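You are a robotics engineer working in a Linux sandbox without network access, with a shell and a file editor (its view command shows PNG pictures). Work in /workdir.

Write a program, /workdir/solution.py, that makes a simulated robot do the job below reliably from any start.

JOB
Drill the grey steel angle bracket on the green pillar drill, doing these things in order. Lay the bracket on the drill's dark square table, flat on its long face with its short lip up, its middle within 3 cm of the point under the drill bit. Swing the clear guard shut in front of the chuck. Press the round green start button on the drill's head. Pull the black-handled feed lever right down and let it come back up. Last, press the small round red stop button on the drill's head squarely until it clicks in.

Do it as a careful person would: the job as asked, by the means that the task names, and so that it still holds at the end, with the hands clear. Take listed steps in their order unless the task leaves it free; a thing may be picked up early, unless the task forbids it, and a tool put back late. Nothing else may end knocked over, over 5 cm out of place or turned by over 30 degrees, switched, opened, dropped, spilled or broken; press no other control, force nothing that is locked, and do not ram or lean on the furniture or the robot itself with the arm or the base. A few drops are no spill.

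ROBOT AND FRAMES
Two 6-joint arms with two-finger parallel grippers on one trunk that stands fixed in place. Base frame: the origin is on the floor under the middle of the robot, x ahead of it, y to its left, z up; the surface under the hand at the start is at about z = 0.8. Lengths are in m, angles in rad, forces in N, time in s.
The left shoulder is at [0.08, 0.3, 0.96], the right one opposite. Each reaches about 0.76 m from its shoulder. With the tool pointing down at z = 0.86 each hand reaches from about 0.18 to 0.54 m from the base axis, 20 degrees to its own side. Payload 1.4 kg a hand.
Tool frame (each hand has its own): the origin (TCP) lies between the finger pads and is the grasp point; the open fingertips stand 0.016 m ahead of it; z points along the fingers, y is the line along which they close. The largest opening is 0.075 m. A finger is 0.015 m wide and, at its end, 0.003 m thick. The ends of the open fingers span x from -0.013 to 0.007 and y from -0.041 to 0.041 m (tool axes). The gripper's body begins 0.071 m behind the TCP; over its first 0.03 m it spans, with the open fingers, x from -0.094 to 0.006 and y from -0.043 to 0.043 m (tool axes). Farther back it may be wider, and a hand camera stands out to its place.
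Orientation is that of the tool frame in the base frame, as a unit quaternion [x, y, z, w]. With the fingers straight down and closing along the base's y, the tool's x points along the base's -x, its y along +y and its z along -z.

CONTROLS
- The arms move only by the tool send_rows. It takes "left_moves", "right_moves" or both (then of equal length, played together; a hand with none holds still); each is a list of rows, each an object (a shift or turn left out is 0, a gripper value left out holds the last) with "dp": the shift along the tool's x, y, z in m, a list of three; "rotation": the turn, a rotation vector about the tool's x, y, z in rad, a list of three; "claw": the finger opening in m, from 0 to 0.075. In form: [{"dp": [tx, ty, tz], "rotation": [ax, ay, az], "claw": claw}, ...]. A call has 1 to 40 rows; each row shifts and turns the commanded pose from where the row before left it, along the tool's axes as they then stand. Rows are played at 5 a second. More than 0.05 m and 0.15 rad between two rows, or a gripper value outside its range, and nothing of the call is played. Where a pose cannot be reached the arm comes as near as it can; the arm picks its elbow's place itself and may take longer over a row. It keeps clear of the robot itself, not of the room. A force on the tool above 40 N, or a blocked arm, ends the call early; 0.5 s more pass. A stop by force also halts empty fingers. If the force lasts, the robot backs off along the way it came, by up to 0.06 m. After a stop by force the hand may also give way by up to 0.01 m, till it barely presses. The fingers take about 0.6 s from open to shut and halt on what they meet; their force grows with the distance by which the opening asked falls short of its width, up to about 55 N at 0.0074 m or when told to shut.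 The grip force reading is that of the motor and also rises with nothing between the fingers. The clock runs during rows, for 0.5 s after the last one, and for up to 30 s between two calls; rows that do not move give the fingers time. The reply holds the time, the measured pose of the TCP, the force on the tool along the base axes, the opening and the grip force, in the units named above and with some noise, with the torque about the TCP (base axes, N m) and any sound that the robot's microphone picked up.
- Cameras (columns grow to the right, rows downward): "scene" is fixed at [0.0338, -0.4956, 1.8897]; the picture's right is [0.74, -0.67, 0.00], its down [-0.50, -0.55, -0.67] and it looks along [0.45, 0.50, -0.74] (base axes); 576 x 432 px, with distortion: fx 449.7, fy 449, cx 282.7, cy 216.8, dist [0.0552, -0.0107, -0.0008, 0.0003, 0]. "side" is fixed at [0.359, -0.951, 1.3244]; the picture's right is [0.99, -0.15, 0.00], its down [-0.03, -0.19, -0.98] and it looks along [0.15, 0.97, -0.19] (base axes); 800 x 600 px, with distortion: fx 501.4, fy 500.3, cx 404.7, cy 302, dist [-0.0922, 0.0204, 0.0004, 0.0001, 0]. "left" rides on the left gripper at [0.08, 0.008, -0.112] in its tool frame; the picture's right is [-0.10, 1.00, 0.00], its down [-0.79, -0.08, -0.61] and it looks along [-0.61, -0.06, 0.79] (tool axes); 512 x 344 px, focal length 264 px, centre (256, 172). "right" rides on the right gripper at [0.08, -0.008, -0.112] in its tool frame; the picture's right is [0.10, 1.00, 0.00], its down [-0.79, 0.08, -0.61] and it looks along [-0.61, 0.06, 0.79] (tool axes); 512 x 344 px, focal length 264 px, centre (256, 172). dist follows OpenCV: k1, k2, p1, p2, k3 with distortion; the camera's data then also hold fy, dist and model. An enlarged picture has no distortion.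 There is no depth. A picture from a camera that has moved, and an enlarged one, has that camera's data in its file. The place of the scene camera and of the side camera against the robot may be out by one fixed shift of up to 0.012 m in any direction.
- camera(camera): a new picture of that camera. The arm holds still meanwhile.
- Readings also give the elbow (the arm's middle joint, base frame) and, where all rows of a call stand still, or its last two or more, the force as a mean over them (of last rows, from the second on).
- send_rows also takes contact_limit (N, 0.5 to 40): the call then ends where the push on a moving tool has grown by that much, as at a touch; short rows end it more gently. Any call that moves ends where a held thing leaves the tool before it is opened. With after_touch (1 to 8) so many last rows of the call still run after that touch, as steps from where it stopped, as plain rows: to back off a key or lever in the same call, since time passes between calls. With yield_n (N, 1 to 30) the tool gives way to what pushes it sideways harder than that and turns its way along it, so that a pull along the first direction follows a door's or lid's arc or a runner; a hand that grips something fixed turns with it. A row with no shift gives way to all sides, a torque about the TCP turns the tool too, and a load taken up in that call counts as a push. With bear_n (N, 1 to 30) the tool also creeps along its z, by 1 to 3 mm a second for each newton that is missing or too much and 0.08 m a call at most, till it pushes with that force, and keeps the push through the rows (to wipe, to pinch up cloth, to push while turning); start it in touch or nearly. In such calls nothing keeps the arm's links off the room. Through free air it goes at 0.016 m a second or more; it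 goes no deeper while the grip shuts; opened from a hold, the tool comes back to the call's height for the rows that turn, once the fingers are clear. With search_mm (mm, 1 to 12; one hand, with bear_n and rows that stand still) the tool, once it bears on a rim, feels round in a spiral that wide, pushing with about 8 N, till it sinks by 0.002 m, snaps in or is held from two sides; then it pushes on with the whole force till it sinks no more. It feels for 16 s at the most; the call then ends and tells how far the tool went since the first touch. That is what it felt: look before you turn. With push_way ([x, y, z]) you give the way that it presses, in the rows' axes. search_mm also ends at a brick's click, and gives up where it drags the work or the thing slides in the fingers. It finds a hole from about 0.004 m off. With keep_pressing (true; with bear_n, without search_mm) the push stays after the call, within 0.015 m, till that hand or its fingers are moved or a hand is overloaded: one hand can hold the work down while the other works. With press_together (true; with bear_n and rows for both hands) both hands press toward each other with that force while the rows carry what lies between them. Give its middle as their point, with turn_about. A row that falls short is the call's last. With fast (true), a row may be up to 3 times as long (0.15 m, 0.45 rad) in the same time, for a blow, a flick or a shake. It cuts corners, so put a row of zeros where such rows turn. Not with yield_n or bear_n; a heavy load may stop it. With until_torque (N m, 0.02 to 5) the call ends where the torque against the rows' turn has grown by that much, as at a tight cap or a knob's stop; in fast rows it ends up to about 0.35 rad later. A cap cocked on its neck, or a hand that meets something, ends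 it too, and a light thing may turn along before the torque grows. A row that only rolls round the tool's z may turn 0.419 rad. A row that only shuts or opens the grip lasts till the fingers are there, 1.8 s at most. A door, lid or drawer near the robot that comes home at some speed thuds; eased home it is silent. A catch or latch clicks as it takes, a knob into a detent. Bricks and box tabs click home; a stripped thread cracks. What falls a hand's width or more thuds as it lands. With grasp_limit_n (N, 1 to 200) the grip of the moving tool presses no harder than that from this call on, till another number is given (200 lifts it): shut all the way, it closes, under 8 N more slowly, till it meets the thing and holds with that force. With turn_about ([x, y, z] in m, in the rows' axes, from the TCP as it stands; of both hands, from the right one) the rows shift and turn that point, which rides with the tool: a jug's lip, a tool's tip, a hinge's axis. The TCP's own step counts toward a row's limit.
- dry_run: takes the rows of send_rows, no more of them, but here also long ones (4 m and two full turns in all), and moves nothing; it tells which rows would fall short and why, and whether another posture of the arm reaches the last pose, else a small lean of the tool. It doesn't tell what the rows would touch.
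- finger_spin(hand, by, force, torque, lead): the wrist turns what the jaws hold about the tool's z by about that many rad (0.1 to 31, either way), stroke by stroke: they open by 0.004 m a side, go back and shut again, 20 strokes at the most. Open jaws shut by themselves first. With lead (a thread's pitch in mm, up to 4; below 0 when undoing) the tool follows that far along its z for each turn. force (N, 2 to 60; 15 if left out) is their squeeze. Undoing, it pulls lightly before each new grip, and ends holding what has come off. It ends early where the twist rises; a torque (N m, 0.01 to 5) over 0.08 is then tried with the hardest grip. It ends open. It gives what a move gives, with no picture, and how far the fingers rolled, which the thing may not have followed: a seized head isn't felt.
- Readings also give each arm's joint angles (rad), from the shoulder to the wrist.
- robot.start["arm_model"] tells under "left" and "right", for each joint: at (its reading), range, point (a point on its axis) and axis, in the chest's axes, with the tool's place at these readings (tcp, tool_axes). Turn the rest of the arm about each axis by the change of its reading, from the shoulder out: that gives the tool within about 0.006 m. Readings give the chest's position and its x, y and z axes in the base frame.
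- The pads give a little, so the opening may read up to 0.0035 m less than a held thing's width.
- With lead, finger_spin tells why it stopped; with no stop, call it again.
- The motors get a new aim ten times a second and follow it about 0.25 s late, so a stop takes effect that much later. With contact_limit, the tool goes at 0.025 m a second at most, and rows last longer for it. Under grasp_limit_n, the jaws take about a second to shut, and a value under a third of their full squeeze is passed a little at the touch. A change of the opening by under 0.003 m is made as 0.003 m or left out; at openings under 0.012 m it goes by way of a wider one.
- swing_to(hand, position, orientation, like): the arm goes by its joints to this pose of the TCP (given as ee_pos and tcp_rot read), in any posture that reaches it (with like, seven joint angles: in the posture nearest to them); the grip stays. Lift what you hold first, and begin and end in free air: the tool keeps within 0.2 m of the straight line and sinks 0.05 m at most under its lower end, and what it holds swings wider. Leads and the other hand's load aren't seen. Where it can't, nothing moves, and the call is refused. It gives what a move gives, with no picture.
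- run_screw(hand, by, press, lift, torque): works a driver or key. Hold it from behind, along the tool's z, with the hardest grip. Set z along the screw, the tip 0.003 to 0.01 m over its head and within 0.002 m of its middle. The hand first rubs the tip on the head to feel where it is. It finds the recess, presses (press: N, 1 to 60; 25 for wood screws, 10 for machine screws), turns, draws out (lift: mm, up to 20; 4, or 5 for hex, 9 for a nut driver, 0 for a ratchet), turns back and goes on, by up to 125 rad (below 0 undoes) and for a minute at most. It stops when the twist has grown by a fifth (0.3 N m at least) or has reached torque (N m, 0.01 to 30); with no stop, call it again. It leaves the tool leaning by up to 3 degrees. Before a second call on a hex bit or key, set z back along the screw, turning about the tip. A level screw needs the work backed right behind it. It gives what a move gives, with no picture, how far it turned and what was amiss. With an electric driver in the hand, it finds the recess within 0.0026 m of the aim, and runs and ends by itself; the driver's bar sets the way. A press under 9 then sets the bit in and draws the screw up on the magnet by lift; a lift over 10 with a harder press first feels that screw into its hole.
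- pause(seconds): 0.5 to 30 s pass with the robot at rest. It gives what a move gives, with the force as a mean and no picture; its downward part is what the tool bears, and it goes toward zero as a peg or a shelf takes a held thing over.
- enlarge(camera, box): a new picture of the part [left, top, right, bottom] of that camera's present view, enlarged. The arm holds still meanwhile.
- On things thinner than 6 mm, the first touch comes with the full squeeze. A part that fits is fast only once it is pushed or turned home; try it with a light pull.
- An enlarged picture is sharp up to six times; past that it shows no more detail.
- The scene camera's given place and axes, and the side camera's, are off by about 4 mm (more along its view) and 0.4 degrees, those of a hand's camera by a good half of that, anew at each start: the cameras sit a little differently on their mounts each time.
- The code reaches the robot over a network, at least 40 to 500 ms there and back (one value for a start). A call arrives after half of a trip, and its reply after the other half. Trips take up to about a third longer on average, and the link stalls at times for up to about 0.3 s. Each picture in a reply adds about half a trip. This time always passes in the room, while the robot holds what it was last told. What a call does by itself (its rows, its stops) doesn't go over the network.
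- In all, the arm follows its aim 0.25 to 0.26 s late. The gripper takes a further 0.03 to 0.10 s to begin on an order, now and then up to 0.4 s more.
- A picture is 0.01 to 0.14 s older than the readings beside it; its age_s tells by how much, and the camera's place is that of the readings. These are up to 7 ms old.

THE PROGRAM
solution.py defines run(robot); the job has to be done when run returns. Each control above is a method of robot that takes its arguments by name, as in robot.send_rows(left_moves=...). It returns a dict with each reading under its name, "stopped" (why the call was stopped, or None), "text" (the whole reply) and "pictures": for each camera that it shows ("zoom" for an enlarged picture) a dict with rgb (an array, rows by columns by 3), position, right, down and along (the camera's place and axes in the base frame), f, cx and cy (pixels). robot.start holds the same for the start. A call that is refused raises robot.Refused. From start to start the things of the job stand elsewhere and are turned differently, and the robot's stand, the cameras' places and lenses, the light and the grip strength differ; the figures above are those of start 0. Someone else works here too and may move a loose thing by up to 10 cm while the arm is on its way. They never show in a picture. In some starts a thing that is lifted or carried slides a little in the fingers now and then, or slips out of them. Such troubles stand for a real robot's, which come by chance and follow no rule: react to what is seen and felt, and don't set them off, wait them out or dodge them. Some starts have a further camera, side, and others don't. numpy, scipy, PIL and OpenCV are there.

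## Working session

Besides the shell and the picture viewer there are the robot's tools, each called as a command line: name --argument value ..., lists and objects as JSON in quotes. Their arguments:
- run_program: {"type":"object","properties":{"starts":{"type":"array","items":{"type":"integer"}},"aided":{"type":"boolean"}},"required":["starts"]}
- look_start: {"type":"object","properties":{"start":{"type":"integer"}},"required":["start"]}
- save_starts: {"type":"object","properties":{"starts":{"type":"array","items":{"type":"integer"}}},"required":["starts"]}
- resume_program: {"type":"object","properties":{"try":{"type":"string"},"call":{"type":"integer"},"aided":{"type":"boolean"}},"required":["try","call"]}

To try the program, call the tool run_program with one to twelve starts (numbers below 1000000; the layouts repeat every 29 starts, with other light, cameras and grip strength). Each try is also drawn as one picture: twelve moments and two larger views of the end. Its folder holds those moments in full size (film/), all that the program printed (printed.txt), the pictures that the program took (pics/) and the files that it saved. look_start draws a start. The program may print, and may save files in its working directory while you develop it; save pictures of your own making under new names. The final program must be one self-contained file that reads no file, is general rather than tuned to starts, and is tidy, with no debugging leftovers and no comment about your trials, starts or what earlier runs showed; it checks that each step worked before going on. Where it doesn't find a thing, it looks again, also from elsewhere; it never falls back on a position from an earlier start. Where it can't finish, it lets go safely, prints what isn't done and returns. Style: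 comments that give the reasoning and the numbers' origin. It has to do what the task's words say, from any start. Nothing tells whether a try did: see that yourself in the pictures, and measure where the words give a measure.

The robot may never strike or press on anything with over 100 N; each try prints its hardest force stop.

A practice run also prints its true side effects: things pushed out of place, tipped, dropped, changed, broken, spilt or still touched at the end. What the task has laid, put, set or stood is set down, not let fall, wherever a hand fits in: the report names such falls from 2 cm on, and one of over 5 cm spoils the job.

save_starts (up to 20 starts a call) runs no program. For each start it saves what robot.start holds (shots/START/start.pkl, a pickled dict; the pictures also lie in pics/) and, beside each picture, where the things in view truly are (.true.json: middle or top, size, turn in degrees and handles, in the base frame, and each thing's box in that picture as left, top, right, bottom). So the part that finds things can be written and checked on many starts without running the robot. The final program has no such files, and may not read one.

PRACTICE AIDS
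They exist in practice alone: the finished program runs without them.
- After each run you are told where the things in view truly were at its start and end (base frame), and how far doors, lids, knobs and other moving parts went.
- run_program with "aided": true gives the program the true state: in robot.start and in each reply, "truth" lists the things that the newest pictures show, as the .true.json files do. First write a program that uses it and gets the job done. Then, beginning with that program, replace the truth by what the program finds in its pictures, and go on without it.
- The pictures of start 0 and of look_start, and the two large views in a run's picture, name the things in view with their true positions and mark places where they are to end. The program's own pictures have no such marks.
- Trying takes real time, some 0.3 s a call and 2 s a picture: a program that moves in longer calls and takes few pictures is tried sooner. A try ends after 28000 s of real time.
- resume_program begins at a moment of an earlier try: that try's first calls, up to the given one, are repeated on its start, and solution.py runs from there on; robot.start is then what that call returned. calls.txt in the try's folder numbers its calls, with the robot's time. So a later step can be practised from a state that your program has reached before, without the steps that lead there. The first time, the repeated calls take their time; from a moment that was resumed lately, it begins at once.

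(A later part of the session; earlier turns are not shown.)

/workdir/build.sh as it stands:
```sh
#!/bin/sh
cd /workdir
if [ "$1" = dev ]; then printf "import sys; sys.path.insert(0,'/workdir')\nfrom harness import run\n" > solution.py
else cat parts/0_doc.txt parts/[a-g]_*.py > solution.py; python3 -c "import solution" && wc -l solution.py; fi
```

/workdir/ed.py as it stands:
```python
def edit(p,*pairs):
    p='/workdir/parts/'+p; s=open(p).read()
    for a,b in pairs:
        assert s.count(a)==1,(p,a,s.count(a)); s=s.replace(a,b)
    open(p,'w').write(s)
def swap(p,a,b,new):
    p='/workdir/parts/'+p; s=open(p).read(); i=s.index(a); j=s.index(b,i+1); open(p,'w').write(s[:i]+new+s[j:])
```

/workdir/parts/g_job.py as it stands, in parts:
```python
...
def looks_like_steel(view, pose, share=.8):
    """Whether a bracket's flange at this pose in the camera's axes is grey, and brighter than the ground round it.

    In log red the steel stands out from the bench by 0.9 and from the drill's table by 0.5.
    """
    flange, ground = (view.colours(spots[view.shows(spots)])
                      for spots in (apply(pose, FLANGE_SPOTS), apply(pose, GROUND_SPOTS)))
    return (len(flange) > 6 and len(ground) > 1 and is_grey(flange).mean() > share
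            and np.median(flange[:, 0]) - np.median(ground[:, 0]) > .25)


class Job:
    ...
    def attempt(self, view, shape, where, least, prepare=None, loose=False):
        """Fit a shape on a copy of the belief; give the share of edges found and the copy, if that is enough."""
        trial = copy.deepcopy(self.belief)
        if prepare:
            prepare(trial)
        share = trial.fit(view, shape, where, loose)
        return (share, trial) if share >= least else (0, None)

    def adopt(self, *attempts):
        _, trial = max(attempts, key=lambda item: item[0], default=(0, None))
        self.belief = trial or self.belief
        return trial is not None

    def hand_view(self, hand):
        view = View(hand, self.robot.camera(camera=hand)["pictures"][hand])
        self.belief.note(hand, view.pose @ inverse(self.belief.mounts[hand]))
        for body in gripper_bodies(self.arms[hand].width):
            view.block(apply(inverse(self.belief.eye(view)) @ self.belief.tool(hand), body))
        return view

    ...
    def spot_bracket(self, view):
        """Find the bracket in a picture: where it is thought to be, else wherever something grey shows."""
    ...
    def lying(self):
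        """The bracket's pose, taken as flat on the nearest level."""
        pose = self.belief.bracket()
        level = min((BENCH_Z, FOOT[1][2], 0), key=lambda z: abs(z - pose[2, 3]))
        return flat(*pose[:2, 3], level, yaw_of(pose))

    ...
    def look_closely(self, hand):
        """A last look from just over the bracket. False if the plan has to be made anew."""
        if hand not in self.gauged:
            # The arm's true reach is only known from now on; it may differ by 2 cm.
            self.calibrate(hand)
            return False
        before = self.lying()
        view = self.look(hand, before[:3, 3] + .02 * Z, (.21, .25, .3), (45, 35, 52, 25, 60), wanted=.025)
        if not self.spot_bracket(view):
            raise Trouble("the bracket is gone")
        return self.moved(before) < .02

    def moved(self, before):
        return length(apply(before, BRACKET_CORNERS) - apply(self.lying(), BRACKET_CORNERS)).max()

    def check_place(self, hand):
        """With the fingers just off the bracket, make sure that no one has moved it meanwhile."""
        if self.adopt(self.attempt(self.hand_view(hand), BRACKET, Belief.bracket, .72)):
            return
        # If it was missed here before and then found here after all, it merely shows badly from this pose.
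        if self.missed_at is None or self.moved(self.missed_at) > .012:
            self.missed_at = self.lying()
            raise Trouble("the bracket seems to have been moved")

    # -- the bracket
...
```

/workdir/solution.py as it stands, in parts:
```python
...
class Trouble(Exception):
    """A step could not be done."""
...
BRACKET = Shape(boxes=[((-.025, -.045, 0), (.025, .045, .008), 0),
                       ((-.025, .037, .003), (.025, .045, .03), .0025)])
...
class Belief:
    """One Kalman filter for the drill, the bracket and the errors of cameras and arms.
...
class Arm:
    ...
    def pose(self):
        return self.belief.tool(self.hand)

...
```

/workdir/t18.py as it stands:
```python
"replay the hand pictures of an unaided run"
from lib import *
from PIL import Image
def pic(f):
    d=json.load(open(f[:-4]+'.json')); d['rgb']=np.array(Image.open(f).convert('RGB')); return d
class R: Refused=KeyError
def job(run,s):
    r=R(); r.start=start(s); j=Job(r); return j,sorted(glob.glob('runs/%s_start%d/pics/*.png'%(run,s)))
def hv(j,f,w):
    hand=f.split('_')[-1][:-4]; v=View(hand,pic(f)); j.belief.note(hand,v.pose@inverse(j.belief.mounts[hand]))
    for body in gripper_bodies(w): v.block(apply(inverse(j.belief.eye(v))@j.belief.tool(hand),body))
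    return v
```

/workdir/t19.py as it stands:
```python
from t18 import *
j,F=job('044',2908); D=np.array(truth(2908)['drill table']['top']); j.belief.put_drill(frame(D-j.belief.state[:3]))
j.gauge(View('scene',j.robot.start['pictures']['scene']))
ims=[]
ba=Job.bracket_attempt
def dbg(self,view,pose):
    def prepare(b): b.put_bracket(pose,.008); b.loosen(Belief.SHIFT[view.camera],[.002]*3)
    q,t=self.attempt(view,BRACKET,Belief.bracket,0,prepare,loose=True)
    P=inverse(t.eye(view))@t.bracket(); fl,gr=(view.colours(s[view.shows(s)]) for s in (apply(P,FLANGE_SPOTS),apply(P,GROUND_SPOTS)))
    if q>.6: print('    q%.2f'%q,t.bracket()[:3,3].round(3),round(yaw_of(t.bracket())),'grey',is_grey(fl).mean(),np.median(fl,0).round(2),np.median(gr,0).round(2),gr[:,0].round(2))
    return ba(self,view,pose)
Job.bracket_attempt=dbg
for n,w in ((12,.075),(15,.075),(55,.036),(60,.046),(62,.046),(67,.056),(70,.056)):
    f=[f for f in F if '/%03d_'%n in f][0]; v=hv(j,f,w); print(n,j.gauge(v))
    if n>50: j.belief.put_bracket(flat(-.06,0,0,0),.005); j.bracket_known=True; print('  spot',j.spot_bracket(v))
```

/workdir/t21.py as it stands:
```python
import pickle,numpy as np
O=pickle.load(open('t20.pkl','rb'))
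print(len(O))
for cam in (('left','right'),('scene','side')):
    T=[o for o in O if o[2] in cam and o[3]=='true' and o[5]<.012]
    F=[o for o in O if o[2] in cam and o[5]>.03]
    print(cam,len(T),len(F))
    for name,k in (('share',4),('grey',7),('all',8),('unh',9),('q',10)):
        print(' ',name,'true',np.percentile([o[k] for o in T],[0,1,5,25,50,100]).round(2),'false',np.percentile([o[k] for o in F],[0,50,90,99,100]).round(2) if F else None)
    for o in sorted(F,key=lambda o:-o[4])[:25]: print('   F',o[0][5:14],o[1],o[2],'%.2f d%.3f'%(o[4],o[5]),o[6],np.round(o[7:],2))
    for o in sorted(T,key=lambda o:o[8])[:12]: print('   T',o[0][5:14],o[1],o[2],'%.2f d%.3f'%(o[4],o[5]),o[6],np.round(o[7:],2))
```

```bash
cd /workdir; cat >> t21.py <<'E'
print('----')
for name,k,th in (('all',8,.25),('unh',9,.25),('q',10,.25),('q',10,.35),('q',10,.4)):
    T=[o for o in O if o[3]=='true' and o[5]<.012]; F=[o for o in O if o[5]>.03 and o[7]>.8]
    print(name,th,'missed',sum(o[k]<=th for o in T),'/',len(T),'false',sum(o[k]>th for o in F),'/',len(F))
for o in sorted([o for o in O if o[5]>.03 and o[7]>.8 and o[10]>.25],key=lambda o:-o[4]): print('   F',o[0][5:18],o[1],o[2],'%.2f d%.3f'%(o[4],o[5]),o[6],np.round(o[7:],2))
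E
python3 t21.py | sed -n '/----/,$p'
sed -i 's/gr\[:,0\].round(2))/gr[:,0].round(2),BRACKET.hides(np.array(GROUND_SPOTS,float),inverse(P)[:3,3]).astype(int))/' t19.py; OMP_NUM_THREADS=1 python3 t19.py
```

```text
----
all 0.25 missed 1 / 453 false 50 / 125
unh 0.25 missed 1 / 453 false 52 / 125
q 0.25 missed 1 / 453 false 53 / 125
q 0.35 missed 2 / 453 false 51 / 125
q 0.4 missed 3 / 453 false 47 / 125
   F 031_start28/s 23 right 0.91 d0.126 [ 0.029 -0.083 -0.074] [1.   0.28 0.65 0.66]
   F 031_start57/s 11 right 0.86 d0.166 [ 0.029 -0.029 -0.077] [1.   0.59 0.74 0.85]
   F 031_start57/s 33 right 0.86 d0.164 [ 0.029 -0.032 -0.076] [1.   0.49 0.57 0.69]
   F 021_start12/s 8 right 0.85 d0.059 [-0.209 -0.231 -0.12 ] [0.88 0.4  0.92 1.06]
   F 031_start57/s 25 right 0.84 d0.173 [ 0.024 -0.024 -0.077] [1.   0.36 0.54 0.61]
   F 031_start57/s 33 right 0.84 d0.173 [ 0.026 -0.022 -0.077] [1.   0.39 0.5  0.59]
   F 032_start86/s 14 right 0.84 d0.165 [ 0.025 -0.032 -0.076] [1.   0.38 0.55 0.55]
   F 031_start57/s 11 right 0.84 d0.168 [ 0.028 -0.028 -0.077] [1.   0.59 0.82 0.86]
   F 031_start57/s 25 right 0.83 d0.162 [ 0.028 -0.035 -0.076] [1.   0.39 0.57 0.68]
   F 032_start86/s 14 right 0.83 d0.169 [ 0.025 -0.028 -0.076] [1.   0.41 0.6  0.64]
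   F 031_start57/s 39 right 0.83 d0.160 [ 0.025 -0.04  -0.076] [1.   0.42 0.57 0.66]
   F 031_start57/s 25 right 0.82 d0.167 [ 0.027 -0.03  -0.076] [1.   0.44 0.56 0.64]
   F 031_start57/s 17 right 0.82 d0.167 [ 0.026 -0.03  -0.077] [1.   0.56 0.75 0.78]
   F 031_start57/s 39 right 0.81 d0.162 [ 0.026 -0.036 -0.076] [1.   0.41 0.57 0.66]
   F 032_start86/s 26 right 0.81 d0.174 [ 0.025 -0.022 -0.077] [1.   0.39 0.61 0.65]
   F 031_start57/s 7 right 0.81 d0.169 [ 0.029 -0.028 -0.077] [1.   0.59 0.72 0.8 ]
   F 031_start57/s 27 right 0.80 d0.163 [ 0.027 -0.034 -0.076] [1.   0.47 0.59 0.66]
   F 031_start57/s 13 right 0.79 d0.166 [ 0.026 -0.031 -0.076] [1.   0.51 0.74 0.77]
   F 031_start28/s 41 right 0.79 d0.118 [ 0.03  -0.095 -0.074] [1.   0.46 0.46 0.54]
   F 031_start57/s 47 right 0.79 d0.165 [ 0.027 -0.031 -0.076] [1.   0.4  0.53 0.61]
   F 032_start86/s 14 right 0.79 d0.166 [ 0.026 -0.032 -0.076] [1.   0.38 0.55 0.55]
   F 031_start57/s 5 right 0.78 d0.164 [ 0.027 -0.036 -0.076] [1.   0.44 0.59 0.7 ]
   F 031_start57/s 47 right 0.78 d0.163 [ 0.029 -0.033 -0.077] [1.   0.34 0.36 0.47]
   F 031_start57/s 5 right 0.78 d0.171 [ 0.026 -0.029 -0.076] [1.   0.38 0.65 0.7 ]
   F 031_start57/s 13 right 0.78 d0.169 [ 0.027 -0.027 -0.077] [1.   0.51 0.74 0.76]
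   F 031_start57/s 13 right 0.77 d0.167 [ 0.027 -0.029 -0.077] [1.   0.51 0.75 0.77]
   F 031_start57/s 43 right 0.77 d0.169 [ 0.027 -0.027 -0.076] [1.   0.34 0.62 0.64]
   F 031_start57/s 37 right 0.77 d0.168 [ 0.026 -0.029 -0.077] [1.   0.55 0.77 0.8 ]
   F 036_start135/ 0 scene 0.76 d0.318 [-0.075  0.058 -0.   ] [0.94 0.28 0.28 0.35]
   F 021_start1/sp 8 right 0.76 d0.078 [-0.215 -0.206 -0.12 ] [1.   0.21 0.32 0.36]
   F 032_start86/s 8 right 0.76 d0.164 [ 0.029 -0.031 -0.076] [1.   0.39 0.42 0.54]
   F 031_start57/s 35 right 0.76 d0.164 [ 0.026 -0.033 -0.076] [1.   0.38 0.59 0.65]
   F 032_start86/s 11 right 0.76 d0.162 [ 0.03  -0.033 -0.076] [1.   0.45 0.67 0.72]
   F 032_start86/s 11 right 0.75 d0.168 [ 0.025 -0.028 -0.076] [1.   0.37 0.55 0.56]
   F 021_start1/sp 8 right 0.75 d0.078 [-0.215 -0.205 -0.12 ] [1.   0.2  0.31 0.34]
   F 021_start12/s 8 right 0.75 d0.058 [-0.208 -0.229 -0.12 ] [0.88 0.42 0.88 0.99]
   F 036_start135/ 0 scene 0.75 d0.318 [-0.075  0.058 -0.   ] [0.94 0.27 0.27 0.36]
   F 031_start57/s 41 right 0.75 d0.160 [ 0.025 -0.039 -0.076] [1.   0.42 0.53 0.6 ]
   F 031_start57/s 41 right 0.74 d0.178 [ 0.025 -0.017 -0.077] [0.93 0.27 0.31 0.45]
   F 036_start117/ 9 right 0.74 d0.089 [-0.056 -0.075  0.   ] [1.   0.39 0.62 0.69]
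   F 031_start57/s 29 right 0.74 d0.170 [ 0.028 -0.025 -0.077] [1.   0.44 0.57 0.65]
   F 032_start86/s 8 right 0.74 d0.173 [ 0.028 -0.021 -0.076] [1.   0.4  0.55 0.6 ]
   F 021_start1/sp 8 right 0.74 d0.078 [-0.215 -0.202 -0.12 ] [0.88 0.36 0.38 0.4 ]
   F 036_start117/ 9 right 0.74 d0.088 [-0.056 -0.073  0.   ] [1.   0.4  0.64 0.68]
   F 036_start140/ 4 right 0.74 d0.087 [-0.056 -0.073  0.   ] [1.   0.35 0.55 0.64]
   F 031_start57/s 39 right 0.74 d0.158 [ 0.027 -0.04  -0.076] [1.   0.37 0.39 0.5 ]
   F 031_start57/s 39 right 0.73 d0.159 [ 0.027 -0.04  -0.076] [1.   0.34 0.35 0.49]
   F 031_start57/s 27 right 0.73 d0.159 [ 0.028 -0.038 -0.076] [1.   0.38 0.39 0.5 ]
   F 031_start57/s 29 right 0.73 d0.158 [ 0.028 -0.04  -0.076] [1.   0.43 0.46 0.53]
   F 032_start86/s 20 right 0.73 d0.163 [ 0.026 -0.035 -0.076] [1.   0.33 0.39 0.53]
   F 031_start57/s 27 right 0.72 d0.160 [ 0.029 -0.036 -0.076] [1.   0.48 0.52 0.58]
   F 021_start12/s 8 right 0.72 d0.053 [-0.204 -0.223 -0.12 ] [0.88 0.29 0.92 0.96]
   F 021_start1/sp 8 right 0.72 d0.078 [-0.215 -0.205 -0.12 ] [1.   0.18 0.24 0.26]
12 True
15 True
55 True
    q0.95 [-0.06  -0.004  0.   ] -1 grey 1.0 [5.46 5.44 5.43] [5.3  5.28 5.27] [5.15 5.27 5.33 5.46 5.35 5.33 4.88 4.94] [0 0 0 0 0 0 0 0]
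    q0.87 [-0.059 -0.004  0.   ] 179 grey 1.0 [5.44 5.42 5.41] [5.29 5.27 5.26] [5.33 5.48 5.46 5.33 5.24 5.15 4.95 4.88] [0 0 0 0 0 0 0 0]
    q0.95 [-0.06  -0.004  0.   ] -1 grey 1.0 [5.46 5.44 5.43] [5.3  5.28 5.27] [5.15 5.27 5.33 5.46 5.35 5.33 4.88 4.94] [0 0 0 0 0 0 0 0]
    q0.87 [-0.059 -0.004  0.   ] 179 grey 1.0 [5.44 5.42 5.41] [5.29 5.27 5.26] [5.33 5.48 5.46 5.33 5.24 5.15 4.95 4.88] [0 0 0 0 0 0 0 0]
    q0.95 [-0.06  -0.004  0.   ] -1 grey 1.0 [5.46 5.44 5.43] [5.3  5.28 5.27] [5.15 5.27 5.33 5.46 5.35 5.33 4.88 4.94] [0 0 0 0 0 0 0 0]
    q0.87 [-0.059 -0.004  0.   ] 179 grey 1.0 [5.44 5.42 5.41] [5.29 5.27 5.26] [5.33 5.48 5.46 5.33 5.24 5.15 4.95 4.88] [0 0 0 0 0 0 0 0]
    q0.87 [-0.059 -0.004  0.   ] 179 grey 1.0 [5.44 5.42 5.41] [5.29 5.27 5.26] [5.33 5.48 5.46 5.33 5.24 5.15 4.95 4.88] [0 0 0 0 0 0 0 0]
    q0.95 [-0.06  -0.004  0.   ] -1 grey 1.0 [5.46 5.44 5.43] [5.3  5.28 5.27] [5.15 5.27 5.33 5.46 5.35 5.33 4.88 4.94] [0 0 0 0 0 0 0 0]
    q0.95 [-0.06  -0.004  0.   ] -1 grey 1.0 [5.46 5.44 5.43] [5.3  5.28 5.27] [5.15 5.27 5.33 5.46 5.35 5.33 4.88 4.94] [0 0 0 0 0 0 0 0]
    q0.88 [-0.059 -0.004  0.   ] 179 grey 1.0 [5.44 5.42 5.41] [5.29 5.27 5.26] [5.33 5.48 5.46 5.33 5.24 5.15 4.95 4.88] [0 0 0 0 0 0 0 0]
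    q0.87 [-0.059 -0.004  0.   ] 179 grey 1.0 [5.44 5.42 5.41] [5.29 5.27 5.26] [5.33 5.48 5.46 5.33 5.24 5.15 4.95 4.88] [0 0 0 0 0 0 0 0]
    q0.95 [-0.06  -0.004  0.   ] -1 grey 1.0 [5.46 5.44 5.43] [5.3  5.28 5.27] [5.15 5.27 5.33 5.46 5.35 5.33 4.88 4.94] [0 0 0 0 0 0 0 0]
  spot False
60 True
    q1.00 [-0.06  -0.003  0.   ] 0 grey 1.0 [5.52 5.49 5.49] [5.15 5.15 5.14] [5.14 5.14 5.16 5.24 5.17 5.23 4.87 4.96] [0 0 0 0 0 0 0 0]
    q0.92 [-0.059 -0.003  0.   ] -180 grey 1.0 [5.49 5.46 5.46] [5.15 5.14 5.14] [5.23 5.17 5.24 5.15 5.14 5.14 4.97 4.87] [0 0 0 0 0 0 0 0]
  spot True
62 True
    q0.98 [-0.06  -0.003  0.   ] 0 grey 1.0 [5.48 5.45 5.45] [5.24 5.22 5.21] [5.18 5.25 5.34 5.42 5.4  5.22 4.9  4.97] [0 0 0 0 0 0 0 0]
    q0.88 [-0.059 -0.003  0.   ] 180 grey 1.0 [5.46 5.43 5.42] [5.23 5.21 5.2 ] [5.21 5.4  5.42 5.34 5.25 5.18 4.97 4.9 ] [0 0 0 0 0 0 0 0]
    q0.98 [-0.06  -0.003  0.   ] 0 grey 1.0 [5.48 5.45 5.45] [5.24 5.22 5.21] [5.18 5.25 5.34 5.42 5.4  5.22 4.9  4.97] [0 0 0 0 0 0 0 0]
    q0.87 [-0.059 -0.003  0.   ] 180 grey 1.0 [5.46 5.43 5.42] [5.23 5.21 5.2 ] [5.21 5.4  5.42 5.34 5.25 5.18 4.97 4.9 ] [0 0 0 0 0 0 0 0]
    q0.98 [-0.06  -0.003  0.   ] 0 grey 1.0 [5.48 5.45 5.45] [5.24 5.22 5.21] [5.18 5.25 5.34 5.42 5.4  5.22 4.9  4.97] [0 0 0 0 0 0 0 0]
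    q0.88 [-0.059 -0.003  0.   ] 180 grey 1.0 [5.46 5.43 5.42] [5.23 5.21 5.2 ] [5.21 5.4  5.42 5.34 5.25 5.18 4.97 4.9 ] [0 0 0 0 0 0 0 0]
    q0.88 [-0.059 -0.003  0.   ] 180 grey 1.0 [5.46 5.43 5.42] [5.23 5.21 5.2 ] [5.21 5.4  5.42 5.34 5.25 5.18 4.97 4.9 ] [0 0 0 0 0 0 0 0]
    q0.98 [-0.06  -0.003  0.   ] 0 grey 1.0 [5.48 5.45 5.45] [5.24 5.22 5.21] [5.18 5.25 5.34 5.42 5.4  5.22 4.9  4.97] [0 0 0 0 0 0 0 0]
    q0.87 [-0.059 -0.003  0.   ] 180 grey 1.0 [5.46 5.43 5.42] [5.23 5.21 5.2 ] [5.21 5.4  5.42 5.34 5.25 5.18 4.97 4.9 ] [0 0 0 0 0 0 0 0]
    q0.98 [-0.06  -0.003  0.   ] 0 grey 1.0 [5.48 5.45 5.45] [5.24 5.22 5.21] [5.18 5.25 5.34 5.42 5.4  5.22 4.9  4.97] [0 0 0 0 0 0 0 0]
    q0.98 [-0.06  -0.003  0.   ] 0 grey 1.0 [5.48 5.45 5.45] [5.23 5.21 5.2 ] [5.18 5.25 5.34 5.42 5.4  5.21 4.9  4.97] [0 0 0 0 0 0 0 0]
    q0.87 [-0.059 -0.003  0.   ] 180 grey 1.0 [5.46 5.43 5.42] [5.23 5.21 5.2 ] [5.21 5.4  5.42 5.34 5.25 5.18 4.97 4.9 ] [0 0 0 0 0 0 0 0]
  spot False
67 True
    q1.00 [-0.06  -0.002  0.   ] 0 grey 1.0 [5.53 5.51 5.5 ] [5.17 5.16 5.14] [5.16 5.13 5.21 5.18 5.37 5.29 4.89 4.99] [0 0 0 0 0 0 0 0]
    q0.89 [-0.059 -0.003  0.   ] -180 grey 1.0 [5.5  5.48 5.47] [5.18 5.18 5.16] [5.29 5.37 5.47 5.2  5.13 5.16 4.99 4.89] [0 0 0 0 0 0 0 0]
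  spot True
70 True
    q0.98 [-0.06  -0.003  0.   ] 0 grey 1.0 [5.51 5.48 5.47] [5.31 5.3  5.28] [5.19 5.3  5.35 5.35 5.38 5.32 4.94 5.01] [0 0 0 0 0 0 0 0]
    q0.88 [-0.059 -0.003  0.   ] 180 grey 1.0 [5.49 5.46 5.45] [5.3  5.28 5.27] [5.32 5.38 5.35 5.35 5.28 5.2  5.04 4.94] [0 0 0 0 0 0 0 0]
    q0.98 [-0.06  -0.003  0.   ] 0 grey 1.0 [5.51 5.48 5.47] [5.31 5.3  5.28] [5.19 5.3  5.35 5.35 5.38 5.32 4.94 5.01] [0 0 0 0 0 0 0 0]
    q0.89 [-0.059 -0.003  0.   ] 179 grey 1.0 [5.49 5.47 5.46] [5.3  5.28 5.27] [5.32 5.38 5.35 5.35 5.28 5.2  5.04 4.94] [0 0 0 0 0 0 0 0]
    q0.98 [-0.06  -0.003  0.   ] 0 grey 1.0 [5.51 5.48 5.47] [5.31 5.3  5.28] [5.19 5.3  5.35 5.35 5.38 5.32 4.94 5.01] [0 0 0 0 0 0 0 0]
    q0.88 [-0.059 -0.003  0.   ] 179 grey 1.0 [5.49 5.46 5.45] [5.3  5.28 5.27] [5.32 5.38 5.35 5.35 5.28 5.2  5.04 4.94] [0 0 0 0 0 0 0 0]
    q0.88 [-0.059 -0.003  0.   ] 179 grey 1.0 [5.49 5.46 5.45] [5.3  5.28 5.27] [5.32 5.38 5.35 5.35 5.28 5.2  5.04 4.94] [0 0 0 0 0 0 0 0]
    q0.98 [-0.06  -0.003  0.   ] 0 grey 1.0 [5.51 5.48 5.47] [5.31 5.3  5.28] [5.19 5.3  5.35 5.35 5.38 5.32 4.94 5.01] [0 0 0 0 0 0 0 0]
    q0.89 [-0.059 -0.003  0.   ] 179 grey 1.0 [5.49 5.47 5.46] [5.3  5.28 5.27] [5.32 5.38 5.35 5.35 5.28 5.2  5.04 4.94] [0 0 0 0 0 0 0 0]
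    q0.98 [-0.06  -0.003  0.   ] 0 grey 1.0 [5.51 5.48 5.47] [5.31 5.3  5.28] [5.19 5.3  5.35 5.35 5.38 5.32 4.94 5.01] [0 0 0 0 0 0 0 0]
    q0.98 [-0.06  -0.003  0.   ] 0 grey 1.0 [5.51 5.48 5.47] [5.31 5.3  5.28] [5.19 5.3  5.35 5.35 5.38 5.32 4.94 5.01] [0 0 0 0 0 0 0 0]
    q0.89 [-0.059 -0.003  0.   ] 179 grey 1.0 [5.49 5.46 5.45] [5.3  5.28 5.27] [5.32 5.38 5.35 5.35 5.28 5.2  5.04 4.94] [0 0 0 0 0 0 0 0]
  spot False
```

```bash
cd /workdir; cat > e45.py <<'E'
from ed import *
edit('g_job.py',
('''    In log red the steel stands out from the bench by 0.9 and from the drill's table by 0.5.
''','''    In log red the steel stands out from the bench by 0.9 and from the drill's table by 0.5. Where the
    light glances off the table, part of that is nearly as bright, so the ground's darker quarter counts.
'''),
('np.median(flange[:, 0]) - np.median(ground[:, 0]) > .25)','np.median(flange[:, 0]) - np.percentile(ground[:, 0], 25) > .25)'),
('''        if not self.spot_bracket(view):
            raise Trouble("the bracket is gone")
        return self.moved(before) < .02
''','''        if not self.spot_bracket(view):
            self.missed()
        return self.moved(before) < .02
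'''),
('''        if self.adopt(self.attempt(self.hand_view(hand), BRACKET, Belief.bracket, .72)):
            return
        # If it was missed here before and then found here after all, it merely shows badly from this pose.
        if self.missed_at is None or self.moved(self.missed_at) > .012:
            self.missed_at = self.lying()
            raise Trouble("the bracket seems to have been moved")
''','''        if not self.adopt(self.attempt(self.hand_view(hand), BRACKET, Belief.bracket, .72)):
            self.missed()

    def missed(self):
        """Have the bracket sought anew, unless that has just found it here again: then it merely shows badly."""
        if self.missed_at is None or self.moved(self.missed_at) > .012:
            self.missed_at = self.lying()
            raise Trouble("the bracket seems to have been moved")
'''))
E
python3 e45.py && ./build.sh && sed -i 's/if q>.6: print/if 0: print/' t19.py && OMP_NUM_THREADS=1 python3 t19.py; wc -l solution.py; cp solution.py keep/v7.py
```

```text
1576 solution.py
12 True
15 True
55 True
  spot True
60 True
  spot True
62 True
  spot True
67 True
  spot True
70 True
  spot True
1576 solution.py
```

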